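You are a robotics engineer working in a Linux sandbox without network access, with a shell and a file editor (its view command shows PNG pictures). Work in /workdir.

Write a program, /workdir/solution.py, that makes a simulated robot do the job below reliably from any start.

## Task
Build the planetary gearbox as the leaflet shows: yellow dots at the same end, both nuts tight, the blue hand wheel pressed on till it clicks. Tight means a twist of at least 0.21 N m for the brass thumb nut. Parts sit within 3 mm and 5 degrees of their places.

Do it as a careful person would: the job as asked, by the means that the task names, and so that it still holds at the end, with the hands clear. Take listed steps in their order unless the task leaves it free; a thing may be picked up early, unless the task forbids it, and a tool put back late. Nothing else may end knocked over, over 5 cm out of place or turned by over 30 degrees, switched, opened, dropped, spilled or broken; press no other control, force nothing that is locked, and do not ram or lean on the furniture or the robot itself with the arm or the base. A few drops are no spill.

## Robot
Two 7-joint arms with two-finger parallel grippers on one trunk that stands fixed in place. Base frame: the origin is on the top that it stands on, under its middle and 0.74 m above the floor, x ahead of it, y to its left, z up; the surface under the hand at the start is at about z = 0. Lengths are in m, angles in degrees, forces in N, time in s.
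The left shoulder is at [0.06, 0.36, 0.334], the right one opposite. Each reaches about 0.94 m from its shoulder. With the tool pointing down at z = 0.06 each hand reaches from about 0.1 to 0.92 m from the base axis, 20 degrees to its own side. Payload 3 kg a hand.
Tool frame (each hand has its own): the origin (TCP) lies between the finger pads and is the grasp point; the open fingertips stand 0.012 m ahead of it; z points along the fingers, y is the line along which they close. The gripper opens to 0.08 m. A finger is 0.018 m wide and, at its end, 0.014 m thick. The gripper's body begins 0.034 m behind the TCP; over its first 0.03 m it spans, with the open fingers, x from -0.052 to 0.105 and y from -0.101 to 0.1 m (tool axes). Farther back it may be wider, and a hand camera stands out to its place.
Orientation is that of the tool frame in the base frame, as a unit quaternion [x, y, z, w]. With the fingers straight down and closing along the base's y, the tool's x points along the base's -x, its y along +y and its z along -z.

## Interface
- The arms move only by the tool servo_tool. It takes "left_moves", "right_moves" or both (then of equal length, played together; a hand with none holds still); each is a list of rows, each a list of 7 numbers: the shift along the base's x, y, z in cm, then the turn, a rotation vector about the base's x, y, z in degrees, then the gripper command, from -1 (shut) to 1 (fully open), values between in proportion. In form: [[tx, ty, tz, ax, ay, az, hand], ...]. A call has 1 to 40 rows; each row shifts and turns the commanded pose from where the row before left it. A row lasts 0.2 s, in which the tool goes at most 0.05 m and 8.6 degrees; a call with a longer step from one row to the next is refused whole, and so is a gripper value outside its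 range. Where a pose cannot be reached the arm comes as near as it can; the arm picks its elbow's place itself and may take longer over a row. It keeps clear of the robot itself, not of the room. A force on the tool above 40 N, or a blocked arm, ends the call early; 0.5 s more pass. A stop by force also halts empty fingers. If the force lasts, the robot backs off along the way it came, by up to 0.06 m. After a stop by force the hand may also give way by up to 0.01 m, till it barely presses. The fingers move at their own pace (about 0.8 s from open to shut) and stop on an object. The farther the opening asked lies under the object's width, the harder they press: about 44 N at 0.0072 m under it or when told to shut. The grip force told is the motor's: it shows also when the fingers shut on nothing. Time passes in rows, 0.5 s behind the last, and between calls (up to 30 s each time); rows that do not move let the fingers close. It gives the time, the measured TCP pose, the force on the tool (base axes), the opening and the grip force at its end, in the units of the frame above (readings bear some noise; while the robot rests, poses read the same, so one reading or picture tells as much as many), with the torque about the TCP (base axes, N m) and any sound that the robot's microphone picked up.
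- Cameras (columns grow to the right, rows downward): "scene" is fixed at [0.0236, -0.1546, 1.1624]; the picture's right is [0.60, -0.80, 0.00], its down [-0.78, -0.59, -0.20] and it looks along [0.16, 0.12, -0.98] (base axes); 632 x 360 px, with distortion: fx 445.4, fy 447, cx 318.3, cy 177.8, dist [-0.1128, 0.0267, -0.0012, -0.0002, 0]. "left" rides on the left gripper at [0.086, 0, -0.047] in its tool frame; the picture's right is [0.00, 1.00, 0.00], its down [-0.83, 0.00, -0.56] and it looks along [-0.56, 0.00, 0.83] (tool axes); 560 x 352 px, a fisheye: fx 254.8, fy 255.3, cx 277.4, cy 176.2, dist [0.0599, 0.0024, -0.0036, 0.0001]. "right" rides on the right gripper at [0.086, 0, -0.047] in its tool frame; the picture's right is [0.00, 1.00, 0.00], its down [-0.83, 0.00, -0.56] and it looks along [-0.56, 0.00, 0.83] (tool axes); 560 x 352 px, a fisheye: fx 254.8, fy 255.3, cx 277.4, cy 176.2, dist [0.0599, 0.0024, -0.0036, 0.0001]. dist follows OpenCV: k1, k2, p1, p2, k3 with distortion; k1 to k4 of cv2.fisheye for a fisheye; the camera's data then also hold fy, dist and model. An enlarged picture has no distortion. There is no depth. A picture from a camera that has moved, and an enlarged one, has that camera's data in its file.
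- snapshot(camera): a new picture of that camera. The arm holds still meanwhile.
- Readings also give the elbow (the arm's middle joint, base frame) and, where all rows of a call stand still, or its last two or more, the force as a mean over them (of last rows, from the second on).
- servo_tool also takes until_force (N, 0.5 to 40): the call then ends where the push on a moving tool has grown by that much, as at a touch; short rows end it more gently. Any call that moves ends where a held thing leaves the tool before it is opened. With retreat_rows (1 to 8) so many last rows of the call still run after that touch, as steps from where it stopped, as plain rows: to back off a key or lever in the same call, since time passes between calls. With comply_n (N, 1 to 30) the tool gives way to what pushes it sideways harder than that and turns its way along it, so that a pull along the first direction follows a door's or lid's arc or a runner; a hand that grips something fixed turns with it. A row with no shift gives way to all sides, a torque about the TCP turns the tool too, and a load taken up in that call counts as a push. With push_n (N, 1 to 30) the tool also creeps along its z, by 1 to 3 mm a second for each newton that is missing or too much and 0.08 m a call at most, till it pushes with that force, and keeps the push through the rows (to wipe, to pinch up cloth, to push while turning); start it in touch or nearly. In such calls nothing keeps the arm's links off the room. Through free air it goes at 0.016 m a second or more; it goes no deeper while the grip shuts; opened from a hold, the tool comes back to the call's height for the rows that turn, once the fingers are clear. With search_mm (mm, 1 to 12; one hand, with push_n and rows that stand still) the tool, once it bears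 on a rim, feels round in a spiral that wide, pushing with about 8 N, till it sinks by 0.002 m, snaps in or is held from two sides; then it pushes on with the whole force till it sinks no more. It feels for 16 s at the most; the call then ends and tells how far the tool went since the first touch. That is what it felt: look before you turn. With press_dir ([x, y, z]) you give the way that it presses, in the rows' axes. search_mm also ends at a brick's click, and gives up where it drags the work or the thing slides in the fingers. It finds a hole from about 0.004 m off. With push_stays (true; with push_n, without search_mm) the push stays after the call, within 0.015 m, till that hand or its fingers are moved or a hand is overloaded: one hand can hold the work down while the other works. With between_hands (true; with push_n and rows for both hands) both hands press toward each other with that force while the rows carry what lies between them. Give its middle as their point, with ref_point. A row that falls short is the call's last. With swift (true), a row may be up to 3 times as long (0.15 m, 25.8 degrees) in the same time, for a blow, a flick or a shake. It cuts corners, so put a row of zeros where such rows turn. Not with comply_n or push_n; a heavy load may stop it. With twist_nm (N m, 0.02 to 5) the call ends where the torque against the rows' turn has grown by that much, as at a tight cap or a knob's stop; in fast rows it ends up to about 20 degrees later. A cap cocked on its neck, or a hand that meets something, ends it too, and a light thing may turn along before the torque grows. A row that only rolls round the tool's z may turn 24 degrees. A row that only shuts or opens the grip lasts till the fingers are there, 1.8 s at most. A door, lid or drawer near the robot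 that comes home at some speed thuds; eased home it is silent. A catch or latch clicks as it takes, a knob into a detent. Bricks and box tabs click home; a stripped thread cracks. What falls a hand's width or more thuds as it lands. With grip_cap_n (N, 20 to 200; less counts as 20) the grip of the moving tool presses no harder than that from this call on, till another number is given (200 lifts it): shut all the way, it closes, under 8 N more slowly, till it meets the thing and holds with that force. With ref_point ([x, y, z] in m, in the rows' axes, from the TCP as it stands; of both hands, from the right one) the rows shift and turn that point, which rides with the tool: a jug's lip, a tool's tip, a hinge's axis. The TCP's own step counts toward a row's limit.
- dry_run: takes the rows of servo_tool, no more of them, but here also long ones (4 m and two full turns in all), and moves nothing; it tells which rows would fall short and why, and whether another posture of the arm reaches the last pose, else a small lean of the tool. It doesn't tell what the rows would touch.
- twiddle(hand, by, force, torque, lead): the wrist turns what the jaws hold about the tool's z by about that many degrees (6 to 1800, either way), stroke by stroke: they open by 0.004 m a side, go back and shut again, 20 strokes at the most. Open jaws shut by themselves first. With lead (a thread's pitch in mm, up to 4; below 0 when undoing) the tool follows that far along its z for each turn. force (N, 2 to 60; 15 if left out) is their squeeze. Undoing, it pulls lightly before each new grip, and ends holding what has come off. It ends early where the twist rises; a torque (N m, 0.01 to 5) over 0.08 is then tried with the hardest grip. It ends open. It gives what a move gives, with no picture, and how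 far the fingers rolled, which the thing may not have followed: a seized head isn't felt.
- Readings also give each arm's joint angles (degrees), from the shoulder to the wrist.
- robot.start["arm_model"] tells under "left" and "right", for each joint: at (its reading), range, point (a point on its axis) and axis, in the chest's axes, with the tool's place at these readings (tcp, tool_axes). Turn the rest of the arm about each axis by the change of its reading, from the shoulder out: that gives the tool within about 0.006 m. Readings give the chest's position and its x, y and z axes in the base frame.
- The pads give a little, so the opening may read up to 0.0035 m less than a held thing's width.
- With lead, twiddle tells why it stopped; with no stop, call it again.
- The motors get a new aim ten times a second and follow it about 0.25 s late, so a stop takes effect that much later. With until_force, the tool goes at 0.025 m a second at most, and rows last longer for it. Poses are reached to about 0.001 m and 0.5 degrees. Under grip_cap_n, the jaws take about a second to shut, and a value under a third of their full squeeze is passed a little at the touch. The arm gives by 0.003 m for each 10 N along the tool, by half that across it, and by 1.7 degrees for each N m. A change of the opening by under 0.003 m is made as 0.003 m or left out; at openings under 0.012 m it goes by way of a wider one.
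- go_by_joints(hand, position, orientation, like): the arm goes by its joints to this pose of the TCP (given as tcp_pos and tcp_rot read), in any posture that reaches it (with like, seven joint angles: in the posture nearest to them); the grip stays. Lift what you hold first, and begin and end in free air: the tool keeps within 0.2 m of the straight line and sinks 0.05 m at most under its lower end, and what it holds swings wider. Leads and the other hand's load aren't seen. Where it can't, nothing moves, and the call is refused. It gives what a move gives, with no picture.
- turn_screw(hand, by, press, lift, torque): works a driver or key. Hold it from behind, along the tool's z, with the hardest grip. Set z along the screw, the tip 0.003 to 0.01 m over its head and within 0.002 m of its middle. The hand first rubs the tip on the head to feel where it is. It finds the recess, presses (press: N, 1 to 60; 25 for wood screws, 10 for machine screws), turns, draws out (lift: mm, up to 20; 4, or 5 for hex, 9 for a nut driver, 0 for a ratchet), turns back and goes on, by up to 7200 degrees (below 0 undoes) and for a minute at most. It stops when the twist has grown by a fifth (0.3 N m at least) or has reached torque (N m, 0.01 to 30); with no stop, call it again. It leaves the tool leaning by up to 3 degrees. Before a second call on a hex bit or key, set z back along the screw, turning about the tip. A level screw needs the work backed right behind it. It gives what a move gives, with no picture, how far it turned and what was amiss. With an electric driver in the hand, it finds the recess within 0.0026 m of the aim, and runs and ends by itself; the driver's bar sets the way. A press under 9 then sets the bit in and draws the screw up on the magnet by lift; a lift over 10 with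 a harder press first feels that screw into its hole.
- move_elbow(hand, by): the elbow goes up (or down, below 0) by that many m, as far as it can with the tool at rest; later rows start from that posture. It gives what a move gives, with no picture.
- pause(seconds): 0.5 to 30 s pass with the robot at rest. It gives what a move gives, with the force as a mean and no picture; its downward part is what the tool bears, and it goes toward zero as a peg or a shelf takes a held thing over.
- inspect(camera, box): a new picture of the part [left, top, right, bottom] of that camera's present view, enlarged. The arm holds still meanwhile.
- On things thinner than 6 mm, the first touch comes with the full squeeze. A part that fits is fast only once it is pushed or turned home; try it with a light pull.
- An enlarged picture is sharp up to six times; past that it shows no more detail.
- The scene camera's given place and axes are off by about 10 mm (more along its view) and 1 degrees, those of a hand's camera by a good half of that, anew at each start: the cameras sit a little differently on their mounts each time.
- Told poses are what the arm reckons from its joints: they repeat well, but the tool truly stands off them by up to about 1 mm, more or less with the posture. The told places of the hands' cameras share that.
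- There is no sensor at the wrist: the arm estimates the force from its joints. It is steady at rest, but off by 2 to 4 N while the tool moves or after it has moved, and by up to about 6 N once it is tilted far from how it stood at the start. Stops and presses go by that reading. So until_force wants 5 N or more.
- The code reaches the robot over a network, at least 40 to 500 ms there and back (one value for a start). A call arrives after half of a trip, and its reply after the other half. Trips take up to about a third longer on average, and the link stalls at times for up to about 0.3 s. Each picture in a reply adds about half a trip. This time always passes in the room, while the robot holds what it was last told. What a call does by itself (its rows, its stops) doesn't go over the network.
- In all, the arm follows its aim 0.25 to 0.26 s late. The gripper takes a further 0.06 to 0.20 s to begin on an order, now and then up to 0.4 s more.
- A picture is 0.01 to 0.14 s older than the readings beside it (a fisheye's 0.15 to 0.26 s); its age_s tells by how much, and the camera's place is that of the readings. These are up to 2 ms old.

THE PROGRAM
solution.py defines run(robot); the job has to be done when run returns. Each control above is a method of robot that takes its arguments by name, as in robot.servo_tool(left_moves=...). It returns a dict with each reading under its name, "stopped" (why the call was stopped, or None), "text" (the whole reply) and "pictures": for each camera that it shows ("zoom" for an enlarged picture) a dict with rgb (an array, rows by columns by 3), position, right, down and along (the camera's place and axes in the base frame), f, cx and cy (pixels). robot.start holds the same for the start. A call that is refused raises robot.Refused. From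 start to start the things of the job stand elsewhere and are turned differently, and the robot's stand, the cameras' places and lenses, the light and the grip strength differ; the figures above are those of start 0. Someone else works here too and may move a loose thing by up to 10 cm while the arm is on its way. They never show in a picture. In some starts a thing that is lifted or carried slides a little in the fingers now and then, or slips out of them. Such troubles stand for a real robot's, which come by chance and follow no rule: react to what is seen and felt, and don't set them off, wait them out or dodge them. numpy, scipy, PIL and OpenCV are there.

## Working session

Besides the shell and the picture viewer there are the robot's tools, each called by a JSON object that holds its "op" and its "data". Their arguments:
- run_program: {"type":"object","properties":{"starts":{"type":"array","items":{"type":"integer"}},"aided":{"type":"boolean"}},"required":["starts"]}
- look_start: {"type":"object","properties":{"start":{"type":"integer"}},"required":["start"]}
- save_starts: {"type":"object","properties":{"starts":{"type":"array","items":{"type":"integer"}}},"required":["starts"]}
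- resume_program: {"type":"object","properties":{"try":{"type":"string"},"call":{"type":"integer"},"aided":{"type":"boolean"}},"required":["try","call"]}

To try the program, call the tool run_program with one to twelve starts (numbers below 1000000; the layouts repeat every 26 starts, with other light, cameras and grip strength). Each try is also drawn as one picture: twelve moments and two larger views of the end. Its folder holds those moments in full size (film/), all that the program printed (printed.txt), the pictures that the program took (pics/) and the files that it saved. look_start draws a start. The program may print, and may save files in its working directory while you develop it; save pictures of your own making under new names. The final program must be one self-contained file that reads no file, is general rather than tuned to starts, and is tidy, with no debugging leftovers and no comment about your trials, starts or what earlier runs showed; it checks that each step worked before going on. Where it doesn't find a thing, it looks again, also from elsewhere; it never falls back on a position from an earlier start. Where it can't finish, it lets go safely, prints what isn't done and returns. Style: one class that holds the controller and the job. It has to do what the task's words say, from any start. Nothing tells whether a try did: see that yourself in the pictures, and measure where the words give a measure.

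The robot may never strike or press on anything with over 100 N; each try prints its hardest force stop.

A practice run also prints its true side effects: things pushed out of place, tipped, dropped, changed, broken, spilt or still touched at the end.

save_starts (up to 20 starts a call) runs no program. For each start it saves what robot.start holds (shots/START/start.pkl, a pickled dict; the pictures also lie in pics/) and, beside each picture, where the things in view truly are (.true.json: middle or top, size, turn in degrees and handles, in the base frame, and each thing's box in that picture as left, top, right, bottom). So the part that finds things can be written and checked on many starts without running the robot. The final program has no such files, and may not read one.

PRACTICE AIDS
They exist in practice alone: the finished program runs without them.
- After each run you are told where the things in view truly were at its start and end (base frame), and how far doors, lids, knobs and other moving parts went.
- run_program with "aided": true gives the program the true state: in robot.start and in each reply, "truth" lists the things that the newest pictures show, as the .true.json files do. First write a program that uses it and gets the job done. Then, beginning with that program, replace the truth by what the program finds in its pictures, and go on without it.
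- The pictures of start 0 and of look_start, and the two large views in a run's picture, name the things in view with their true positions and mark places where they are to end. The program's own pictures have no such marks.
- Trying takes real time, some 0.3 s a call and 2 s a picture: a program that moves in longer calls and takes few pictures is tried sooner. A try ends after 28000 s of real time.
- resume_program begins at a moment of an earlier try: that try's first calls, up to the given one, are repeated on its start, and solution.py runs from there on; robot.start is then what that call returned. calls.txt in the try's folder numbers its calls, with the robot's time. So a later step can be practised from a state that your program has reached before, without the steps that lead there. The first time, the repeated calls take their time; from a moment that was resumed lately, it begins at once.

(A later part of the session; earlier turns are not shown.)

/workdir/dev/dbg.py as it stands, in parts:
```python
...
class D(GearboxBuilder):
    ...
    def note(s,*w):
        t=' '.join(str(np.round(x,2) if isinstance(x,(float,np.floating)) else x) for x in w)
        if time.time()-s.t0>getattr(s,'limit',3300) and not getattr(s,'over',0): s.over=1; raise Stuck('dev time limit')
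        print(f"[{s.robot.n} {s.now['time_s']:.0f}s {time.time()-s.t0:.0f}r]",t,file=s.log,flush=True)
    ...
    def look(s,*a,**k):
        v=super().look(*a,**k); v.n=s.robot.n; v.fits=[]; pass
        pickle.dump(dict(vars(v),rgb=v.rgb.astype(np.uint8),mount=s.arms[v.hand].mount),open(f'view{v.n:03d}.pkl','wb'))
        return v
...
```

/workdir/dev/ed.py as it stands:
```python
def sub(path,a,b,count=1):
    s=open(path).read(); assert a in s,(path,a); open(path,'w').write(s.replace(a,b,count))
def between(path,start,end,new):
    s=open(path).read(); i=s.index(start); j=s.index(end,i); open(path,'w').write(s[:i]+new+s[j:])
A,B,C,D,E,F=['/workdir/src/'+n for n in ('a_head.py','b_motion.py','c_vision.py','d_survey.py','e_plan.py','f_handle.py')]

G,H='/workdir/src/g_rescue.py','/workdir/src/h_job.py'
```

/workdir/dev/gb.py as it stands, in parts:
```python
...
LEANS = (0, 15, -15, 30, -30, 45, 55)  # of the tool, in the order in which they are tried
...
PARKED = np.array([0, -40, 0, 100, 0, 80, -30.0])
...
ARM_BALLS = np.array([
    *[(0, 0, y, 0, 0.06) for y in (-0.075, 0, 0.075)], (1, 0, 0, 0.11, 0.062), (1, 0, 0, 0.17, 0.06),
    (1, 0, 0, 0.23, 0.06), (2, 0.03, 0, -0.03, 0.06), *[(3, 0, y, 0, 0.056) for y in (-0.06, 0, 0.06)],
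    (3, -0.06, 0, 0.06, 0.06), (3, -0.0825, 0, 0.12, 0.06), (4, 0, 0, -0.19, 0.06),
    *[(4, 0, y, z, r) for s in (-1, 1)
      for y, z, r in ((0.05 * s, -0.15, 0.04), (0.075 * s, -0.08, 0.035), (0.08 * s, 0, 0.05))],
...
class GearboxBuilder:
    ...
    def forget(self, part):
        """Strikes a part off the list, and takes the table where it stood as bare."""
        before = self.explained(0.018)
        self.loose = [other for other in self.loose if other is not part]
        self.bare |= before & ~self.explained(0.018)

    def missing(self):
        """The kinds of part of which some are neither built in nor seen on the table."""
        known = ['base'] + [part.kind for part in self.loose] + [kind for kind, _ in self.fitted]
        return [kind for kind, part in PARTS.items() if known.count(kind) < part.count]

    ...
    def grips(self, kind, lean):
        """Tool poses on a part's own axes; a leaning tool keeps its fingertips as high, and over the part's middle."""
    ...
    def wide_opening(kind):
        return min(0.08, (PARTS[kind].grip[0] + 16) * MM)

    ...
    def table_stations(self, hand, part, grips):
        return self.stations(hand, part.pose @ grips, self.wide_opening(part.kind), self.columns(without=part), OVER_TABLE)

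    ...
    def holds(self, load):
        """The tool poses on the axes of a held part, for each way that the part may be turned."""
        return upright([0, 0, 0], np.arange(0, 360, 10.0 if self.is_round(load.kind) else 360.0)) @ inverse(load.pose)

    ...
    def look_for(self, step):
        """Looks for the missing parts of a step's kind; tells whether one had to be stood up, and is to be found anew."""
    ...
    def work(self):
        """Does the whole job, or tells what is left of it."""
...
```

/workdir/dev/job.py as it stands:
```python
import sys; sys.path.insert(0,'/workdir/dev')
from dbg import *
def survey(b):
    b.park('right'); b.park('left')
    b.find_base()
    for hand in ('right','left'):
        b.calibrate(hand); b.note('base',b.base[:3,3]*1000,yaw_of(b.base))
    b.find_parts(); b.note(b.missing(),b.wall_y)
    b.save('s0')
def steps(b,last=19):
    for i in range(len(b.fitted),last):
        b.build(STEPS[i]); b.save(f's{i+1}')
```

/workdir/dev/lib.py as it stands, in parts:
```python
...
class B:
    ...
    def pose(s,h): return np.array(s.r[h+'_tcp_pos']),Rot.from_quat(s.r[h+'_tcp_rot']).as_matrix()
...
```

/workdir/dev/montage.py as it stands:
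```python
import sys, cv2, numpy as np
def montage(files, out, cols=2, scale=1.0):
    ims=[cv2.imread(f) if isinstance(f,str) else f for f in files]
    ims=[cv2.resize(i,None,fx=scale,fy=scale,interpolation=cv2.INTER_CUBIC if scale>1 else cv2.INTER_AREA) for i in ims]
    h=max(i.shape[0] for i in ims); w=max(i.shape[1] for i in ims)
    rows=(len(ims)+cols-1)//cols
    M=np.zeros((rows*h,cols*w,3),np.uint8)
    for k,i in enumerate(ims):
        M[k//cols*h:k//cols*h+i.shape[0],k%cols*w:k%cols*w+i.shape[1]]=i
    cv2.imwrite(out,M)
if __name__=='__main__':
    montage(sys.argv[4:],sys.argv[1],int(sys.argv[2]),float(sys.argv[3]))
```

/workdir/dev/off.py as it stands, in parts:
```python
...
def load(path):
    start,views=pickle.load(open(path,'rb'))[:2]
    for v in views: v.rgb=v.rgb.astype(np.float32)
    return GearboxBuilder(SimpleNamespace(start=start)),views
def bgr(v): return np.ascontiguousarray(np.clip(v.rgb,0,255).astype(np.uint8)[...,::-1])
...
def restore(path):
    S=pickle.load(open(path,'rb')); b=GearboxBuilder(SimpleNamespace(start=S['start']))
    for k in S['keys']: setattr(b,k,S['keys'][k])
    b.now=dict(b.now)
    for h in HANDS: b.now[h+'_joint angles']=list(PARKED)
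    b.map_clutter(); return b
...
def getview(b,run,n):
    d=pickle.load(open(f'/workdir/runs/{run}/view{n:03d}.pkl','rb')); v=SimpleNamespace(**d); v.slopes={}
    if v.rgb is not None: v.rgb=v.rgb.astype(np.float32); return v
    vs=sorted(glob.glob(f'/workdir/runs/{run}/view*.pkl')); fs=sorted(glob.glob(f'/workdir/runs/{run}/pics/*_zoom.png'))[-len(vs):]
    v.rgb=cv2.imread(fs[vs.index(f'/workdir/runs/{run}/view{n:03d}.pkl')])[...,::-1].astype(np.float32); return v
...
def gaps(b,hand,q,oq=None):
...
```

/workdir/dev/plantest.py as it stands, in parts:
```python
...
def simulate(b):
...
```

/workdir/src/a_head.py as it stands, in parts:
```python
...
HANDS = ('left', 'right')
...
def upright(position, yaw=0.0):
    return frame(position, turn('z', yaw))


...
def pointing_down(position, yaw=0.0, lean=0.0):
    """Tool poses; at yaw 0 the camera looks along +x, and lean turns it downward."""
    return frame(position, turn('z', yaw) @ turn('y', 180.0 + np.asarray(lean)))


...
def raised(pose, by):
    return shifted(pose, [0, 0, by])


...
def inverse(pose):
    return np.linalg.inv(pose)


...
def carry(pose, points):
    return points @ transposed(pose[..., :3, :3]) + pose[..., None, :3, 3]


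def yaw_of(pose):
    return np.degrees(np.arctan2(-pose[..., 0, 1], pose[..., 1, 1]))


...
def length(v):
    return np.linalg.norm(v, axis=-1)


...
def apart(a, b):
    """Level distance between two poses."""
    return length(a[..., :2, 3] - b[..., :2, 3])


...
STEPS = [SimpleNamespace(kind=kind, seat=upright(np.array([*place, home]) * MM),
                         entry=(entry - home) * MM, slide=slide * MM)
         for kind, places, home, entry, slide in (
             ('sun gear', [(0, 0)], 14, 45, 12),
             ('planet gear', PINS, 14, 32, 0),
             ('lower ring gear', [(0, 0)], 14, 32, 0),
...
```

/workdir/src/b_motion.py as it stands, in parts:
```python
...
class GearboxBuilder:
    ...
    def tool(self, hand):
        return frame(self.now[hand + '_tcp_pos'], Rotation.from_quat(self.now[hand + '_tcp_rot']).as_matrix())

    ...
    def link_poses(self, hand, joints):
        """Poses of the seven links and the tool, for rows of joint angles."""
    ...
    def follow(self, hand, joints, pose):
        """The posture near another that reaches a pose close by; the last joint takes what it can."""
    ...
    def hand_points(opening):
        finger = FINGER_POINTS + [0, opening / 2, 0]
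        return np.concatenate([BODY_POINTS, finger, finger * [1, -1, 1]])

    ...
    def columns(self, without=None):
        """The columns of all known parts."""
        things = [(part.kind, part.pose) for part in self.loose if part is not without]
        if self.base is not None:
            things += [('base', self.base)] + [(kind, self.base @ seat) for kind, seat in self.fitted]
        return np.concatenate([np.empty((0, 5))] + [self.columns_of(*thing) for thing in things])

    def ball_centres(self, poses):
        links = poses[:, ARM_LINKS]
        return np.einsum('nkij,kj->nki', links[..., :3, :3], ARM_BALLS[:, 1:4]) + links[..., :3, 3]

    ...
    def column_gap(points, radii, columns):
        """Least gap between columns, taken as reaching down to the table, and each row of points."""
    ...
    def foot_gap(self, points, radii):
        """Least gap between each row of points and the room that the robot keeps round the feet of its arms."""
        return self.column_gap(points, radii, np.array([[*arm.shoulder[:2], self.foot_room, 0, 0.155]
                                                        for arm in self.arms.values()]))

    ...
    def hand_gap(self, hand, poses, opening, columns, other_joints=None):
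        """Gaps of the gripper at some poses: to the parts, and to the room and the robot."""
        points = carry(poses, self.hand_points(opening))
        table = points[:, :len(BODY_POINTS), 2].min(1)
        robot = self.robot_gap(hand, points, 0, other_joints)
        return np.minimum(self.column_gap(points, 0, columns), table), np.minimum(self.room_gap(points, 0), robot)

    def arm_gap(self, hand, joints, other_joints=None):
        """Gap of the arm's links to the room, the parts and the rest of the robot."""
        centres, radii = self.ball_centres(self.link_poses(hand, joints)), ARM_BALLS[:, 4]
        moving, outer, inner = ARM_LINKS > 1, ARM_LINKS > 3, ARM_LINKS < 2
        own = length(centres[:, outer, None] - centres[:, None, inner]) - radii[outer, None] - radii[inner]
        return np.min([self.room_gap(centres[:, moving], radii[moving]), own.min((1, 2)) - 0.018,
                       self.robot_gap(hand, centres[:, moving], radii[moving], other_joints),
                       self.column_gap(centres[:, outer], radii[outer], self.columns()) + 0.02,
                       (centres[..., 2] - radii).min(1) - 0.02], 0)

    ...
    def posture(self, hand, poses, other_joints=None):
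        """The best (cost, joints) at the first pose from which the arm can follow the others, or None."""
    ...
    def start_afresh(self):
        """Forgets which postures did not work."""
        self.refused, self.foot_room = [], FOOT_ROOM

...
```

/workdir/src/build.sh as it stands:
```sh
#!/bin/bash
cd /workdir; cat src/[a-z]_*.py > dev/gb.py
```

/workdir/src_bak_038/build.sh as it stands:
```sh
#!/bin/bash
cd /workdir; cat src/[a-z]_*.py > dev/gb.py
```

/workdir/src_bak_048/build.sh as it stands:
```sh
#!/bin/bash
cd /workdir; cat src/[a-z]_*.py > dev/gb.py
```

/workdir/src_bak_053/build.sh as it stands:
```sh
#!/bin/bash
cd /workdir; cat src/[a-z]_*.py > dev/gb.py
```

```bash
cd /workdir; sed -n '384,389p' runs/048_start65/calls.txt | cut -c1-160; sed -n '195,200p' runs/046_start57/calls.txt | cut -c1-160; grep -E "saved|PLAN" runs/046_start57/log.txt | sed -n '9,14p' | cut -c1-150
cat > solution.py <<'EOF'
import os; os.environ['OMP_NUM_THREADS']='1'; os.environ['OPENBLAS_NUM_THREADS']='1'
import sys; sys.path.insert(0,'/workdir/dev')
from job import *
def run(robot):
    b=D(robot,'/workdir/runs/048_start65/s13.pkl'); b.robot.n=386; b.last=14
    for h in HANDS: b.arms[h].aim=b.tool(h)
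    part=min((p for p in b.loose if p.kind=='spacer sleeve'),key=lambda p:length(p.pose[:2,3]-[.075,-.203])); b.forget(part)
    b.arms['left'].opening=0.0; b.arms['left'].load=SimpleNamespace(kind=part.kind,source=SimpleNamespace(part=part))
    b.work()
EOF
```

```text
384 658.7 s servo_tool
385 660.5 s servo_tool
386 663.4 s go_by_joints
387 665.4 s servo_tool
388 666.8 s servo_tool
389 669.3 s go_by_joints
195 288.4 s servo_tool
196 290.2 s servo_tool
197 292.6 s go_by_joints
198 294.4 s servo_tool
199 295.6 s servo_tool
200 297.5 s go_by_joints
[144 216s 252r] saved s4 252
[144 216s 253r] PLAN lower ring gear left 0.45 False [437.28  85.93] [ 30.   7.   6. 144.  -1.  29.  -3.]
[167 249s 291r] saved s5 291
[167 249s 292r] PLAN spacer sleeve left 3.11 False [ 315.19 -326.87] [ 61.  49.  11.  79. -10.  53.  25.]
[187 275s 320r] saved s6 320
[187 275s 324r] PLAN spacer sleeve left 5.18 False [  91.11 -182.19] [ 17.  44.  62. 131. -53.  30. -23.]
```

{"op": "resume_program", "data": {"try": "048_start65", "call": 386, "aided": true}}

```text
start 65: the program ran to its end; ended at 917 s after 107 calls; force stops 0; side effects: none; picture: runs/053_start65/film.png
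truly, at the start (base frame, m): gearbox base middle [0.279, -0.118, 0.049], turned -69.0 degrees; sun gear middle [0.258, 0.1, 0.01], turned 85.0 degrees; planet gear middle [0.298, 0.173, 0.01], turned 53.0 degrees; planet gear middle [0.122, 0.179, 0.01], turned 118.0 degrees; planet gear middle [0.241, 0.305, 0.01], turned -69.0 degrees; planet gear middle [0.368, 0.078, 0.01], turned 110.0 degrees; planet gear middle [0.424, 0.289, 0.01], turned -148.0 degrees; planet gear middle [0.34, 0.244, 0.01], turned -32.0 degrees; lower ring gear middle [0.485, 0.191, 0.032], turned 92.0 degrees; upper ring gear middle [0.414, -0.405, 0.027], turned 45.0 degrees; pin bridge middle [0.466, -0.004, 0.013], turned 80.0 degrees; bearing bridge middle [0.425, -0.203, 0.004], turned -81.0 degrees; spacer sleeve middle [0.494, -0.225, 0.013], turned -65.0 degrees; spacer sleeve middle [0.076, -0.202, 0.013], turned 169.0 degrees; spacer sleeve middle [0.229, -0.316, 0.013], turned 51.0 degrees; spacer sleeve middle [0.284, -0.313, 0.013], turned 66.0 degrees
truly, at the end (base frame, m): gearbox base middle [0.279, -0.118, 0.049], turned -69.0 degrees; sun gear middle [0.279, -0.118, 0.024], turned 93.0 degrees; planet gear middle [0.252, -0.114, 0.024], turned 68.0 degrees; planet gear middle [0.288, -0.144, 0.056], turned 170.0 degrees; planet gear middle [0.253, -0.114, 0.056], turned 2.0 degrees; planet gear middle [0.289, -0.143, 0.024], turned 43.0 degrees; planet gear middle [0.295, -0.097, 0.024], turned -149.0 degrees; planet gear middle [0.296, -0.098, 0.056], turned -46.0 degrees; lower ring gear middle [0.279, -0.118, 0.046], turned 49.0 degrees; upper ring gear middle [0.279, -0.118, 0.073], turned 110.0 degrees; pin bridge middle [0.281, -0.122, 0.052], turned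 -69.0 degrees; bearing bridge middle [0.425, -0.203, 0.004], turned -81.0 degrees; spacer sleeve middle [0.257, -0.061, 0.026], turned -77.0 degrees; spacer sleeve middle [0.257, -0.06, 0.059], turned 103.0 degrees; spacer sleeve middle [0.304, -0.184, 0.059], turned 125.0 degrees; ball bearing middle [0.144, -0.045, 0.006], turned -42.0 degrees
Stopped, because dev stop. Not done: bearing bridge, ball bearing, thumb nut, thumb nut, hand wheel.
```

```bash
cd /workdir; cut -c1-190 runs/053_start65/log.txt
```

```text
[386 663s 6r] LOST 0.0
[402 724s 69r] examined spacer sleeve [ 193.84 -137.27    0.  ] 3 (np.float64(0.5902345152915269), array([ 194.51, -137.02,    8.8 ]), np.float64(90.0), np.float64(-96.0))
[402 724s 70r] RIGHTING left 21.39 150.0 180.0 80.15
[408 736s 77r] close fallen spacer sleeve [ 0.  0. -0.] 0.63
[411 740s 79r] at grip [0.33 0.71 0.21] None
[412 742s 80r] gripped 28.0 28.1 [-0.9, -2.5, -2.0]
[418 750s 89r]   TRUTH new spacer sleeve [370. -61.  10.] [0.018, 0.017, 0.025] tcp [371.5 -57.4  18.9]
[434 797s 130r] examined spacer sleeve [371.3  -60.34   0.  ] 3 (np.float64(0.5287701364171), array([371.29, -59.63,   8.8 ]), np.float64(90.0), np.float64(144.0))
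[434 797s 133r] RIGHTING left 3.95 150.0 130.0 14.11
[439 810s 140r] close fallen spacer sleeve [-0.52  0.9  -0.  ] 0.44
[442 814s 143r] at grip [0.43 0.11 0.11] None
[443 816s 144r] gripped 17.0 27.8 [-0.3, -1.8, 0.6]
REFUSED go_by_joints [  0. -40.   0. 100.   0.  80. -30.] it found no way there; nothing moved
[466 863s 179r] examined spacer sleeve [372.92 -61.63   0.  ] 3 (np.float64(0.704642327195111), array([372.92, -61.63,  12.7 ]), np.float64(0.0), np.float64(-0.0))
[466 863s 180r] PLAN spacer sleeve right 2.0 False [372.92 -61.63] [ 37.   7.   6. 150.  -2.  23. -25.]
[469 869s 183r] close spacer sleeve [0.31 0.16 0.  ] 1.0
[472 873s 186r] at grip [-0.12  0.17  0.1 ] None
[473 874s 186r] gripped 17.0 27.5 [1.3, -0.2, 1.3]
[474 876s 188r] station 1.63 0.0 [126. -41. -80. 159. -60.  49. -13.]
[476 881s 192r]   true load [ -0.1    0.66 -12.8 ] [18. 17. 25.] {'yaw': 101.0, 'tilt': 179, 'foot_top_z': [0.125, 0.15]}
[477 881s 194r] in hand 0 [-0.22 -0.16  0.1  -0.17  0.3   0.  ] 0.88
[478 881s 195r] base [ 0.62  0.43  0.15 -0.02 -0.04  0.09] 1.0
[480 884s 197r] above [ 0.53 -0.76 56.5  -0.01 -0.12  0.11] [0.1, 0.5, 1.5] [-0.21, 0.08, 0.08] 17.0
[481 887s 201r] down [ 0.03 -0.26 44.7  -0.01 -0.12  0.11] [1.9, 0.2, 2.5] [-0.09, 0.32, 0.05] 17.0
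[482 893s 212r] down [-0.17 -0.06 28.4   1.33  0.21 -0.46] [-1.0, 0.5, 1.8] [-0.14, 0.02, 0.06] 17.0
[483 897s 225r] down [ 0.03 -0.26 16.8   1.33  0.21 -0.46] [0.6, -0.7, 2.3] [0.04, 0.1, 0.08] 17.0
[484 900s 232r] down [ 0.03 -0.06  9.6   1.18  0.18 -0.46] [-1.7, 0.5, 1.2] [-0.11, 0.16, 0.16] 17.0
[485 903s 239r] down [ 0.13 -0.06  3.3   1.33  0.21 -0.46] [1.2, -0.1, 1.4] [-0.07, 0.0, 0.06] 17.0
[486 905s 244r] down [ 0.13 -0.16 -0.2   1.18  0.18 -0.46] [0.9, -0.3, 3.5] [0.05, 0.12, 0.18] 17.0
[489 909s 251r] seated [ 0.19  0.15  0.04 -0.26  0.48 -0.  ] 0.98
[489 909s 251r] saved s14 251
```

```bash
cd /workdir
python3 - <<'EOF'
import pickle,glob,sys
sys.path.insert(0,'dev')
for s in (74,75,76,79):
    D=pickle.load(open(f'runs/052_start{s}/tips.pkl','rb'))
    print(s,sorted(glob.glob(f'runs/052_start{s}/tip?.pkl'))[-1],D[-1]['n'],[(d['kind'][:3],d['truth'] and d['truth'].get('tilt')) for d in D])
EOF
tail -n 2 runs/052_start7[4569]/calls.txt
```

```text
74 runs/052_start74/tips.pkl 297 [('spa', 90), ('thu', None), ('han', None), ('pla', 132), ('thu', None), ('spa', 90)]
75 runs/052_start75/tips.pkl 314 [('spa', 90), ('thu', None), ('han', None), ('pla', 90), ('thu', None), ('pla', 0), ('spa', 90)]
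76 runs/052_start76/tips.pkl 348 [('spa', 90), ('pla', 90), ('sun', 126), ('thu', None), ('han', None), ('pla', None), ('thu', None), ('pla', None), ('spa', 90)]
79 runs/052_start79/tips.pkl 334 [('spa', 90), ('pla', 180), ('sun', None), ('thu', None), ('han', None), ('pla', 180), ('thu', None), ('spa', 90)]
==> runs/052_start74/calls.txt <==
296 473.8 s servo_tool
297 473.9 s inspect

==> runs/052_start75/calls.txt <==
313 648.3 s servo_tool
314 648.8 s inspect

==> runs/052_start76/calls.txt <==
347 653.9 s servo_tool
348 654.2 s inspect

==> runs/052_start79/calls.txt <==
333 660.0 s servo_tool
334 660.4 s inspect
```

```bash
cd /workdir; cat > dev/tiptest.py <<'EOF'
from job import *
import glob
def tiptest(robot,run,only=None):
    b=D(robot,sorted(glob.glob(f'/workdir/runs/{run}/tip[0-9].pkl'))[-1]); b.dropped=True; b.limit=4000
    for h in HANDS: b.arms[h].aim=b.tool(h)
    data=pickle.load(open(f'/workdir/runs/{run}/tips.pkl','rb'))
    b.loose.append(SimpleNamespace(kind=data[-1]['kind'],pose=upright(data[-1]['where']*[1,1,0]),bad=True))
    for k,part in enumerate([p for p in b.loose if hasattr(p,'bad')]):
        if only and k not in only: continue
        step=next(s for s in STEPS if s.kind==part.kind); b.forget(part); b.last_seen=[part.pose[:3,3]]; b.start_afresh()
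        b.note('=== TEST',k,part.kind,part.pose[:3,3]*1000,data[k]['truth'] and data[k]['truth'].get('tilt'))
        try:
            for n in range(7):
                if not b.look_for(step): break
        except RuntimeError as e: b.note('STUCK',e)
        b.note('RESULT',n,part.kind in b.missing(),b.loose[-1].kind,b.loose[-1].pose[:3,3]*1000)
        if part.kind in b.missing(): b.loose.append(part)
        else:
            c=b.loose[-1].pose[:3,3]; b.look(b.lasthand,c,.02); T=b.robot.last.get('truth') or []; T=T['things'] if isinstance(T,dict) else T
            b.note('   truly',[(t['name'],t['centre'],t.get('tilt')) for t in T if length(np.array(t.get('centre',[9,9,9]))-c)<.04])
EOF
python3 - <<'EOF'
import sys; sys.path.insert(0,'dev')
from ed import *
sub('/workdir/dev/dbg.py',"v.n=s.robot.n; v.fits=[]; pass","v.n=s.robot.n; v.fits=[]; s.lasthand=v.hand")
EOF
cat > solution.py <<'EOF'
import os; os.environ['OMP_NUM_THREADS']='1'; os.environ['OPENBLAS_NUM_THREADS']='1'
import sys; sys.path.insert(0,'/workdir/dev')
from tiptest import *
def run(robot):
    tiptest(robot,'052_start76',(1,2,3,4,5,6,7))
EOF
```

```text
(no output)
```

{"op": "resume_program", "data": {"try": "052_start76", "call": 348, "aided": true}}

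```text
start 76: the program ran to its end; ended at 1580 s after 413 calls; force stops 1, the hardest at 40 N; side effects: none; picture: runs/054_start76/film.png
truly, at the start (base frame, m): gearbox base middle [0.29, -0.084, 0.049], turned -91.0 degrees; sun gear middle [0.2, 0.008, 0.01], turned 11.0 degrees; planet gear middle [0.12, 0.066, 0.01], turned 55.0 degrees; planet gear middle [0.069, 0.16, 0.01], turned -136.0 degrees; planet gear middle [0.21, 0.148, 0.01], turned 137.0 degrees; planet gear middle [0.249, 0.081, 0.01], turned 175.0 degrees; planet gear middle [0.301, 0.196, 0.01], turned -102.0 degrees; planet gear middle [0.214, 0.31, 0.01], turned -25.0 degrees; lower ring gear middle [0.48, 0.209, 0.032], turned -101.0 degrees; upper ring gear middle [0.458, -0.359, 0.027], turned -174.0 degrees; pin bridge middle [0.437, 0.018, 0.013], turned -101.0 degrees; bearing bridge middle [0.441, -0.163, 0.004], turned 114.0 degrees; spacer sleeve middle [0.088, -0.158, 0.013], turned 146.0 degrees; spacer sleeve middle [0.189, -0.307, 0.013], turned 31.0 degrees; spacer sleeve middle [0.247, -0.322, 0.013], turned -80.0 degrees; spacer sleeve middle [0.315, -0.413, 0.013], turned 111.0 degrees
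truly, at the end (base frame, m): gearbox base middle [0.29, -0.084, 0.049], turned -91.0 degrees; sun gear middle [0.401, -0.241, 0.01], turned 61.0 degrees; planet gear middle [0.12, 0.066, 0.01], turned 55.0 degrees; planet gear middle [0.069, 0.16, 0.01], turned -136.0 degrees; planet gear middle [0.21, 0.148, 0.01], turned 137.0 degrees; planet gear middle [0.129, 0.119, 0.01], turned -60.0 degrees; planet gear middle [0.371, 0.093, 0.01], turned -39.0 degrees; planet gear middle [0.373, 0.425, 0.015], turned 65.0 degrees; lower ring gear middle [0.486, 0.206, 0.032], turned -101.0 degrees; upper ring gear middle [0.458, -0.359, 0.027], turned -174.0 degrees; pin bridge middle [0.437, 0.018, 0.013], turned -101.0 degrees; bearing bridge middle [0.441, -0.163, 0.004], turned 114.0 degrees; spacer sleeve middle [0.088, -0.158, 0.013], turned 146.0 degrees; spacer sleeve middle [0.189, -0.307, 0.013], turned 31.0 degrees; spacer sleeve middle [0.272, -0.367, 0.009], turned -77.0 degrees; spacer sleeve middle [0.201, -0.443, 0.009], turned -52.0 degrees
```

```bash
cd /workdir; sed 's/np.float64//g; s/array//g' runs/054_start76/log.txt | grep -vE "at grip|TRUTH" | sed -E 's/([0-9]\.[0-9]{2})[0-9]+/\1/g' | cut -c1-170
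```

```text
[348 654s 2r] === TEST 1 planet gear [302. 233.   0.] 90
[360 678s 21r] examined planet gear [129.09 119.99   0.  ] 3 ((0.60), ([129.18, 119.02,   9.5 ]), (0.0), (-0.0))
[360 678s 21r] RESULT 0 False planet gear [129.18 119.02   0.  ]
[361 678s 23r]    truly [('planet gear', [0.12, 0.11, 0.01], 0)]
[361 678s 23r] === TEST 2 sun gear [415. 376.   0.] 126
[375 711s 52r] examined sun gear [275.91 280.63   0.  ] 3 ((0.39), ([275.97, 276.19,   9.5 ]), (0.0), (-0.0))
[384 731s 68r] examined sun gear [414.47 375.32   0.  ] 3 ((0.54), ([414.47, 375.32,  11.45]), (124.0), (-108.00))
[384 731s 71r] RIGHTING right 13.9 150.0 130.0 45.01
[389 745s 79r] close fallen sun gear [-0.45  0.99  0.  ] 0.4
[393 752s 82r] gripped 26.3 34.5 [1.6, 0.7, -2.1]
[414 795s 125r] examined sun gear [ 361.81 -272.31    0.  ] 3 ((0.33), ([ 360.87, -274.9 ,    9.5 ]), (0.0), (-0.0))
[423 813s 140r] examined sun gear [ 400.4 -240.9    0. ] 3 ((0.58), ([ 400.4, -240.9,    9.5]), (0.0), (-0.0))
[423 813s 140r] RESULT 1 False sun gear [ 400.4 -240.9    0. ]
[424 813s 142r]    truly [('sun gear', [0.40, -0.24, 0.01], 0)]
[424 813s 142r] === TEST 3 thumb nut [ 340. -290.    0.] None
[436 836s 157r] examined thumb nut [ 359.28 -274.25    0.  ] 3 ((0.60), ([ 359.27, -273.55,    7.5 ]), (180.0), (-0.0))
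[436 836s 167r] RIGHTING right 25.33 150.0 130.0 100.0
[439 853s 176r] close fallen thumb nut [ 1.83 -0.01  0.  ] 0.63
[443 859s 178r] gripped 26.6 33.9 [0.2, 1.6, 0.3]
[449 873s 198r]   stop: stopped in row 14 (right hand): the force on the tool changed by as much as was asked; the comm
[463 902s 219r] examined thumb nut [ 335.92 -263.81    0.  ] 3 ((0.60), ([ 338.72, -263.51,   13.8 ]), (90.0), (168.0))
[463 902s 226r] RIGHTING left 3.49 150.0 130.0 10.0
[468 921s 237r] close fallen thumb nut [ 1.65 -0.39  0.  ] 0.61
[472 927s 240r] gripped 26.9 34.0 [-1.9, -0.8, -0.6]
[479 941s 258r]   stop: stopped in row 14 (left hand): the force on the tool changed by as much as was asked; the comma
[495 972s 280r] examined thumb nut [ 342.03 -266.35    0.  ] 3 ((0.74), ([ 341.35, -266.47,    7.5 ]), (0.0), (-0.0))
[495 972s 280r] RESULT 2 False thumb nut [ 341.35 -266.47    0.  ]
[496 972s 282r]    truly []
[496 972s 282r] === TEST 4 hand wheel [360. 130.   0.] None
[509 999s 301r] examined hand wheel [373.86 106.83   0.  ] 3 ((0.75), ([374.64, 106.84,   9.5 ]), (180.0), (-0.0))
[509 999s 313r] RIGHTING left 25.39 150.0 130.0 100.0
[512 1018s 323r] close fallen hand wheel [-1.17 -0.81  0.  ] 0.75
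[516 1023s 328r] gripped 37.9 34.0 [-2.5, 0.4, 0.0]
[538 1074s 384r] examined hand wheel [ 259.61 -232.69    0.  ] 3 ((0.56), ([ 259.61, -232.69,   19.6 ]), (90.0), (156.0))
[538 1074s 389r] RIGHTING left 6.1 150.0 130.0 14.11
[543 1089s 403r] close fallen hand wheel [ 1.38 -1.58  0.  ] 0.63
[547 1096s 409r] gripped 38.8 34.1 [0.0, 0.0, 0.1]
[553 1107s 428r]   stop: stopped in row 14 (left hand): the force on the tool changed by as much as was asked; the comma
[569 1146s 455r] examined hand wheel [ 248.3  -238.91    0.  ] 3 ((0.67), ([ 248.3 , -238.91,    9.5 ]), (0.0), (-0.0))
[569 1146s 455r] RESULT 2 False hand wheel [ 248.3  -238.91    0.  ]
[570 1146s 456r]    truly []
[570 1146s 456r] === TEST 5 planet gear [380. 290.   0.] None
[583 1178s 489r] examined planet gear [367.79 427.87   0.  ] 3 ((0.31), ([371.44, 426.56,   9.5 ]), (180.0), (-0.0))
[592 1198s 508r] examined planet gear [301.38 233.    -0.  ] 3 ((0.47), ([302.99, 232.54,  16.3 ]), (90.0), (-23.99))
[592 1198s 518r] RIGHTING right 2.99 150.0 130.0 10.0
[597 1218s 533r] close fallen planet gear [-0.85  0.39  0.  ] 0.63
[601 1224s 537r] gripped 32.2 33.9 [0.3, -0.2, -1.7]
[623 1270s 586r] examined planet gear [370.9   93.76   0.  ] 3 ((0.61), ([370.9 ,  93.76,   9.5 ]), (0.0), (-0.0))
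[623 1270s 586r] RESULT 1 False planet gear [370.9   93.76  -0.  ]
[624 1270s 588r]    truly [('planet gear', [0.37, 0.09, 0.01], 0)]
[624 1270s 588r] === TEST 6 thumb nut [240. 290.   0.] None
[637 1298s 610r] examined thumb nut [274.29 277.59   0.  ] 3 ((0.63), ([274.52, 278.25,   7.5 ]), (180.0), (-0.0))
[637 1298s 622r] RIGHTING right 25.46 150.0 130.0 100.0
[642 1320s 635r] close fallen thumb nut [ 0.15 -0.91  0.  ] 0.67
[646 1326s 639r] gripped 26.4 33.5 [0.8, 1.4, -2.9]
[653 1338s 658r]   stop: stopped in row 15 (right hand): the force on the tool changed by as much as was asked; the comm
[671 1381s 686r] examined thumb nut [162.44 -39.4   -0.  ] 3 ((0.45), ([165.3 , -34.75,  13.8 ]), (90.0), (-120.00))
[671 1381s 691r] RIGHTING left 7.77 150.0 130.0 22.27
[676 1398s 701r] close fallen thumb nut [ 0.  0. -0.] 0.66
[680 1404s 705r] gripped 27.5 33.9 [-0.5, 1.1, -3.7]
[687 1419s 726r]   stop: stopped in row 9 (left hand): the force on the tool passed its limit at 40 N (the readings are 
[703 1452s 749r] examined thumb nut [160.58 -28.9    0.  ] 3 ((0.74), ([159.55, -28.93,   7.5 ]), (0.0), (-0.0))
[703 1452s 749r] RESULT 2 False thumb nut [159.55 -28.93   0.  ]
[704 1452s 751r]    truly []
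[704 1452s 751r] === TEST 7 planet gear [280.  90.   0.] None
[716 1480s 779r] examined planet gear [150.06 116.79  -0.  ] 3 ((0.18), ([141.3 , 113.61,  13.05]), (132.0), (-36.00))
[729 1508s 804r] examined planet gear [102.36  70.7   -0.  ] 3 ((0.20), ([110.61,  63.95,  13.05]), (132.0), (168.0))
[739 1534s 823r] examined planet gear [372.35 427.46   0.  ] 3 ((0.30), ([372.62, 425.92,   9.5 ]), (180.0), (-0.0))
[747 1550s 836r] examined planet gear [ 85.63 152.1   -0.  ] 2 ((0.20), ([ 74.83, 151.57,  13.05]), (132.0), (-36.00))
[757 1571s 851r] examined planet gear [138.46  67.2    0.  ] 3 ((0.19), ([128.19,  68.4 ,  13.05]), (132.0), (12.0))
[760 1579s 856r] RESULT 0 False planet gear [366.56 425.72   0.  ]
[761 1579s 857r]    truly [('planet gear', [0.37, 0.42, 0.01], 26)]
```

```bash
cd /workdir; grep -n -A4 "^\[680" runs/054_start76/log.txt | cut -c1-400; sed -n '680,692p' runs/054_start76/calls.txt | cut -c1-200; ls runs/054_start76 | grep -v -E "view|fit" ; ls runs/054_start76/pics | awk -F_ '$1>=684 && $1<=690' | head -30; grep -n "TRUTH" runs/054_start76/log.txt | grep -v -E "planet|sun" | cut -c1-200; grep -n "ring" runs/052_start76/log.txt | cut -c1-200
```

```text
72:[680 1404s 705r] gripped 27.5 33.9 [-0.5, 1.1, -3.7]
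73-[687 1419s 726r]   stop: stopped in row 9 (left hand): the force on the tool passed its limit at 40 N (the readings are 
74-[703 1452s 749r] examined thumb nut [160.58 -28.9    0.  ] 3 (np.float64(0.7435997470947497), array([159.55, -28.93,   7.5 ]), np.float64(0.0), np.float64(-0.0))
75-[703 1452s 749r] RESULT 2 False thumb nut [159.55 -28.93   0.  ]
76-[704 1452s 751r]    truly []
680 1403.8 s servo_tool
681 1405.7 s servo_tool
682 1412.0 s go_by_joints
683 1414.9 s go_by_joints
684 1417.2 s go_by_joints
685 1417.5 s dry_run
686 1419.0 s servo_tool
687 1421.6 s servo_tool
688 1423.4 s servo_tool
689 1425.2 s servo_tool
690 1427.3 s go_by_joints
691 1428.8 s servo_tool
692 1429.1 s inspect
calls.txt
film
film.png
log.txt
pics
printed.txt
solution.py
686_zoom.json
686_zoom.png
690_zoom.json
690_zoom.png
57:[270 513s 520r]   TRUTH new lower ring gear [486. 206.  32.] [0.096, 0.097, 0.064] tcp [244.9 288.4  79.3]
```

```bash
cd /workdir; cat runs/054_start76/printed.txt | cut -c1-300 | tail -n 8; python3 - <<'EOF'
import sys; sys.path.insert(0,'dev')
from off import *
b=restore('runs/052_start76/tip9.pkl')
print(b.base[:2,3]*1000,yaw_of(b.base))
for p in b.loose: print(p.kind,(p.pose[:2,3]*1000).round(),end='; ')
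ims=[]
for n in (692,696,699,703):
    try:
        v=getview(b,'054_start76',n); ims.append(bgr(v)); print(n,v.tool[:3,3])
    except Exception as e: print(n,e)
import glob; print(sorted(glob.glob('runs/054_start76/view69*')))
cv2.imwrite('dev/m.png',np.concatenate([cv2.resize(i,(500,500)) for i in ims],1))
EOF
```

```text
[290.52 -83.56] -90.71731091747064
bearing bridge [ 443. -166.]; lower ring gear [481. 209.]; upper ring gear [ 459. -359.]; pin bridge [438.  23.]; spacer sleeve [  88. -158.]; ball bearing [ 181. -108.]; spacer sleeve [ 189. -308.]; planet gear [210. 148.]; planet gear [121.  66.]; planet gear [ 69. 161.]; spacer sleeve [ 201. -443.]; planet gear [302. 233.]; sun gear [415. 376.]; thumb nut [ 340. -290.]; hand wheel [360. 130.]; planet gear [380. 290.]; thumb nut [240. 290.]; planet gear [280.  90.]; 692 [ 0.24 -0.03  0.28]
696 [ 0.14 -0.02  0.16]
699 [Errno 2] No such file or directory: '/workdir/runs/054_start76/view699.pkl'
703 [ 0.18 -0.01  0.16]
['runs/054_start76/view692.pkl', 'runs/054_start76/view696.pkl']
```

View /workdir/dev/m.png

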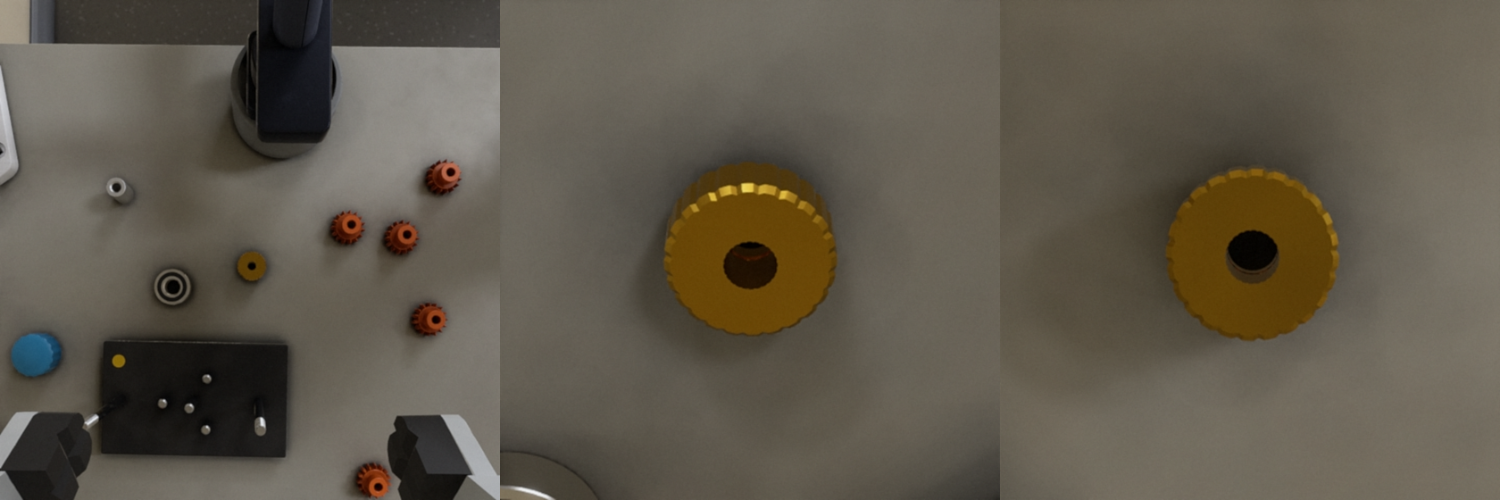

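```bash
cd /workdir; cat > dev/t5.py <<'EOF'
import sys; sys.path.insert(0,'dev')
from off import *
b=restore('runs/052_start76/tip9.pkl')
b.loose=[p for p in b.loose if length(p.pose[:2,3]-[.24,.29])>.01]
b.loose.append(SimpleNamespace(kind='hand wheel',pose=upright([.248,-.239,0])))
K='fallen thumb nut'
down=pointing_down([0,0,.0171],0,50); load=SimpleNamespace(kind=K,pose=inverse(down))
part=SimpleNamespace(kind=K,pose=upright([.16,-.03,0]))
S=b.table_stations('left',part,b.holds(load))
for k,s in sorted(S.items(),key=lambda x:x[1].cost)[:8]:
    q=b.follow('left',b.follow('left',s.joints,raised(s.tool,.04)),s.tool); c=b.ball_centres(b.link_poses('left',q))[0]
    g=[b.column_gap(c[i][None,None],ARM_BALLS[i,4],b.columns())[0] for i in range(len(c))]
    print(k*10,round(s.cost,1),q.round(),gaps(b,'left',q,PARKED)[1],'col',round(min(g)*1000),ARM_BALLS[np.argmin(g)],np.array(b.hand_gap('left',s.tool[None],.044,b.columns())).ravel()*1000)
EOF
OMP_NUM_THREADS=1 python3 dev/t5.py; python3 -c "
import json; d=json.load(open('/workdir/runs/054_start76/pics/686_zoom.json')); print({k:d[k] for k in d if k in ('position','along','age_s')})"; ls runs/054_start76/film
```

```text
340 1.6 [ 50.  35.  13. 127.  28.  62.  20.] {'pole': (90, 8), 'plate': (61, 8), 'other': (156, 4), 'lfoot': (211, 2), 'rfoot': (171, 8), 'own': (169, 4), 'fore': 22, 'low': 78} col -8 [ 7.    0.    0.04 -0.12  0.03] [ 5.12 60.  ]
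350 1.7 [ 47.  34.  14. 130.  35.  58.  21.] {'pole': (94, 8), 'plate': (63, 8), 'other': (173, 4), 'lfoot': (212, 2), 'rfoot': (180, 8), 'own': (164, 4), 'fore': 21, 'low': 78} col -9 [ 5.   -0.09  0.    0.04  0.05] [ 5.04 60.  ]
20 1.7 [ 40.  30.  20. 141.  63.  45.  19.] {'pole': (79, 8), 'plate': (60, 8), 'other': (218, 4), 'lfoot': (198, 4), 'rfoot': (215, 8), 'own': (149, 4), 'fore': 23, 'low': 78} col -5 [ 7.    0.   -0.04 -0.12  0.03] [ 5.12 60.  ]
30 2.0 [ 55.  27.   6. 143.  80.  48.  14.] {'pole': (75, 8), 'plate': (60, 8), 'other': (232, 4), 'lfoot': (180, 4), 'rfoot': (230, 8), 'own': (146, 4), 'fore': 26, 'low': 78} col -10 [ 7.    0.   -0.07 -0.12  0.03] [ 5.12 60.  ]
60 2.1 [-12.  68.  52. 159.  -5. -24.  83.] {'pole': (37, 8), 'plate': (37, 8), 'other': (258, 8), 'lfoot': (93, 4), 'rfoot': (249, 8), 'own': (108, 4), 'fore': 27, 'low': 47} col 2 [ 7.    0.   -0.07 -0.09  0.03] [ 6.83 37.05]
260 3.4 [ 69.  39.  13. 117. -22.  76.  -2.] {'pole': (15, 8), 'plate': (26, 8), 'other': (94, 5), 'lfoot': (209, 2), 'rfoot': (75, 5), 'own': (181, 4), 'fore': 36, 'low': 78} col 29 [ 7.    0.    0.04 -0.09  0.03] [ 1.42 15.35]
70 9.0 [ 62.  23.   4. 151. 133.  45.   4.] {'pole': (23, 8), 'plate': (24, 8), 'other': (260, 8), 'lfoot': (158, 4), 'rfoot': (253, 8), 'own': (128, 4), 'fore': 35, 'low': 78} col 14 [ 7.    0.   -0.07 -0.09  0.03] [ 6.83 23.91]
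{'position': [0.2703, 0.2762, 0.371], 'along': [0.0036, -0.0018, -1.0], 'age_s': 0.233}
00_0s.png
01_54s.png
02_94s.png
03_167s.png
04_237s.png
05_372s.png
06_515s.png
07_762s.png
08_896s.png
09_1106s.png
10_1297s.png
11_1580s.png
```

```bash
cd /workdir; python3 - <<'EOF'
import sys; sys.path.insert(0,'dev')
from ed import *
sub(B,"self.column_gap(centres[:, outer], radii[outer], self.columns()) + 0.02,","3 * self.column_gap(centres[:, outer], radii[outer], self.columns()) + 0.006,")
EOF
bash src/build.sh
cat > dev/planall.py <<'EOF'
import sys; sys.path.insert(0,'/workdir/dev')
from plantest import *
import re
L={}
for f in sorted(glob.glob('/workdir/runs/0*_start*/s0.pkl')):
    n,s=map(int,re.findall(r'(\d+)_start(\d+)',f)[0])
    if n>=28: L[s%26]=f
for k in sorted(L)[int(sys.argv[1])::2]:
    try: print(k,L[k][14:25],*simulate(restore(L[k])),flush=True)
    except Exception as e: print(k,'ERR',repr(e),flush=True)
EOF
export OMP_NUM_THREADS=1; (python3 dev/planall.py 0 > dev/p1.txt 2>&1 &); timeout 570 python3 dev/planall.py 1 > dev/p2.txt 2>&1; cat dev/p1.txt dev/p2.txt | sort -n
```

```text
0 048_start52 [10s] l3 l2 l2 l3 l1 r5/15 r9/30[18s] l2 l3/15 r4 r7/30 r2 l7/30 r8/30 r5/15 l3 l2 (screw l0 room 22) r13/55D (screw l0 room 22) l1
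1 052_start79 [15s] l3 l2 r3 l3/15 l1 l4 r4 l2 r3 r2 r3 r3/15 l2 l6/15 r3 l1 r3 (screw l0 room 22) l2 (screw l0 room 22) l1
2 047_start2/ [8s] r4 l2 l3 r4/15 l1 l3 l3 l3 r1 r3/15 r8/30 r1 r3/15 l7/30 r3 l2 l4/15 (screw l0 room 22) r5/15 (screw l0 room 22) l1
3 043_start3/ [3s] l5/15 l4/15 l4/15 r9D[23s] l2 l9/30[34s] l4 l3 l5/15 l7/15 r10/15D r7/30 l9/30 l9/30 l3 l4 l8/30 (screw l30 room 8) l2 (screw l0 room 21) l2
4 043_start4/ [9s] r5/15 l2 l3 l3/15 l1 l3 l4 l2 l3/15 r2 r4 r2 l2 r1 r3 l2 l1 (screw l0 room 22) r13/55D (screw l0 room 22) l1
5 048_start31 [13s] l2 l2 l3 l2 l1 l3 l5/15 l2 l3 l2 r4/15 r3/15 l7/30 r12/55D l4 l2 l4/15 (screw l0 room 22) l9/30 (screw l0 room 22) l1
6 046_start58 [11s] r2 r2 r2 r3 l1 l3 r4 l2 r2 r5/15 l8/30 r3/15 r4 l8/30 r3 l1 r3 (screw l0 room 22) r16/55D (screw r0 room 22) l2
7 048_start33 [9s] r3 r2 r3 r3 l2 l5 l7/15 l3 r5/15 r8/30 r10/30 r2 l4 l4/15 r3 r3 l2 (screw r0 room 22) r4 (screw r0 room 13) l4
8 043_start8/ HEM:spacer sleeve[ 179. -329.]:None [5s] l2 l1 l3 l2 l1 l4 r5/15 l3 l4 l3/15 l3/15 r3/15 r8/30 NONE:spacer sleeve[[179.0, -329.0]] l10/30 r14/55D r5/15 (screw l0 room 22) l11/30 (screw l0 room 22) l1
9 039_start9/ [11s] r4 r3 r2 r2 l2 r5 l4 l3 l3/15 r5/15 r5/15 r1 l3 l2 r3 l2 l2 (screw r0 room 22) r2 (screw r0 room 22) l3
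10 046_start62 [11s] r3 r2 r2 r5/15 l1 l4 r4 l2 r1 r3 r12/55D r2 l4/15 l4/15 r4 l2 l1 (screw r0 room 22) l5/15 (screw l0 room 22) l2
11 048_start37 [10s] l2 l2 l3 l4/15 l1 l3 l3 l2 l3/15 l4/15 r4/15 r3/15 l2 r5/15 l3 l4/15 l1 (screw l0 room 22) r11/45D (screw l0 room 22) r3
12 048_start38 [6s] l3 l2 l3 l3 l1 l3 l4 l2 l3/15 r7/30 r8/30 r3/15 l1 r4/15 l3 l3 l2 (screw l0 room 22) r3/15 (screw l0 room 22) l1
13 048_start65 [5s] l4/15 l1 l2 l3/15 l1 l4 l4 l2 r3/15 r2 r5/15 r3 l2 l4/15 l2 l2 l1 (screw l0 room 22) l5/15 (screw l0 room 22) l1
14 046_start66 [5s] l3 l2 r3 l5/15 l2/15 l4 l4 l2 r3/15 r5/15 r5/15 r3 l2 r5/15 r4 l3 l2 (screw l0 room 22) l4/15 (screw l0 room 22) l1
16 046_start68 [5s] l3 l2 r3 l3/15 l1 l3 l4 l2 r3 r2 r5/15 r3 r1 l3/15 r4 l1 l2 (screw l0 room 22) r12/45D (screw l0 room 22) l1
```

```bash
cd /workdir; export OMP_NUM_THREADS=1; grep -E "PLAN spacer|HEMM|cannot" runs/043_start8/log.txt | cut -c1-150; grep -n "FOOT_ROOM" src_bak_048/*.py | cut -c1-170; cat > dev/t5.py <<'EOF'
import sys; sys.path.insert(0,'dev')
from off import *
b=restore('runs/043_start8/s0.pkl'); print(b.base[:2,3]*1000,yaw_of(b.base),b.wall_y,[a.shoulder*1000 for a in b.arms.values()])
p=min(b.loose,key=lambda p:length(p.pose[:2,3]-[.179,-.329]))
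print([(q.kind,(q.pose[:2,3]*1000).round()) for q in b.loose if apart(q.pose,p.pose)<.2])
b.loose=[p]
for lean in LEANS:
    g=b.grips(p.kind,lean); T=p.pose@g
    for hand in HANDS:
        pts=carry(T,b.hand_points(b.wide_opening(p.kind)))
        parts,room=b.hand_gap(hand,T,b.wide_opening(p.kind),b.columns(without=p),PARKED); fg=b.foot_gap(pts,0)
        ok=np.flatnonzero((parts>-.003)&(room>-.002))
        print(lean,hand,[(int(k*10),int(parts[k]*1000),int(room[k]*1000),int(fg[k]*1000),bool(b.posture(hand,[raised(T[k],.08),T[k]],PARKED))) for k in ok])
EOF
python3 dev/t5.py
```

```text
[63 108s 131r] HEMMED spacer sleeve [ 179.06 -328.74] 12.26
[190 317s 371r] PLAN spacer sleeve left 4.03 False [ 283.27 -135.01] [ 63.  20.   3. 129.  -2.  31.  17.]
[211 349s 405r] PLAN spacer sleeve left 3.16 False [ 370. -120.] [ 53.  24.   4. 123.  -3.  33.  -1.]
[337 550s 631r] PLAN spacer sleeve right 4.72 False [ 259.15 -583.74] [-36.  -7. -13. 164.  -6.  37.  -3.]
[358 592s 713r] PLAN spacer sleeve right 8.35 False [  68.78 -575.77] [-77. -11.  -9. 169.  -6.  52.  -1.]
[ 317.91 -300.8 ] -85.7221346278238 -0.825 [array([ 59.9, 360. , 334.1]), array([  59.9, -360. ,  334.1])]
[('thumb nut', array([ 238., -440.])), ('spacer sleeve', array([ 179., -329.])), ('sun gear', array([ 165., -176.])), ('planet gear', array([ 104., -171.])), ('hand wheel', array([ 199., -240.]))]
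0 left []
0 right []
15 left []
15 right []
-15 left []
-15 right []
30 left []
30 right []
-30 left [(180, 13, -1, -1, True), (190, 2, 0, 0, True), (200, -1, 0, 0, True), (210, 5, -1, -1, True)]
-30 right [(180, 13, -1, -1, False), (190, 2, 0, 0, False), (200, -1, 0, 0, False), (210, 5, -1, -1, False)]
45 left []
45 right []
55 left [(0, 10, 10, 10, False), (10, 10, 14, 14, False), (20, 10, 14, 14, False), (30, 11, 10, 10, False), (40, 12, 5, 5, False), (50, 14, 0, 0, True), (340, 11, 0, 0, False), (350, 9, 5, 5, False)]
55 right [(0, 10, 10, 10, False), (10, 10, 14, 14, False), (20, 10, 14, 14, False), (30, 11, 10, 10, False), (40, 12, 5, 5, False), (50, 14, 0, 0, True), (340, 11, 0, 0, False), (350, 9, 5, 5, False)]
```

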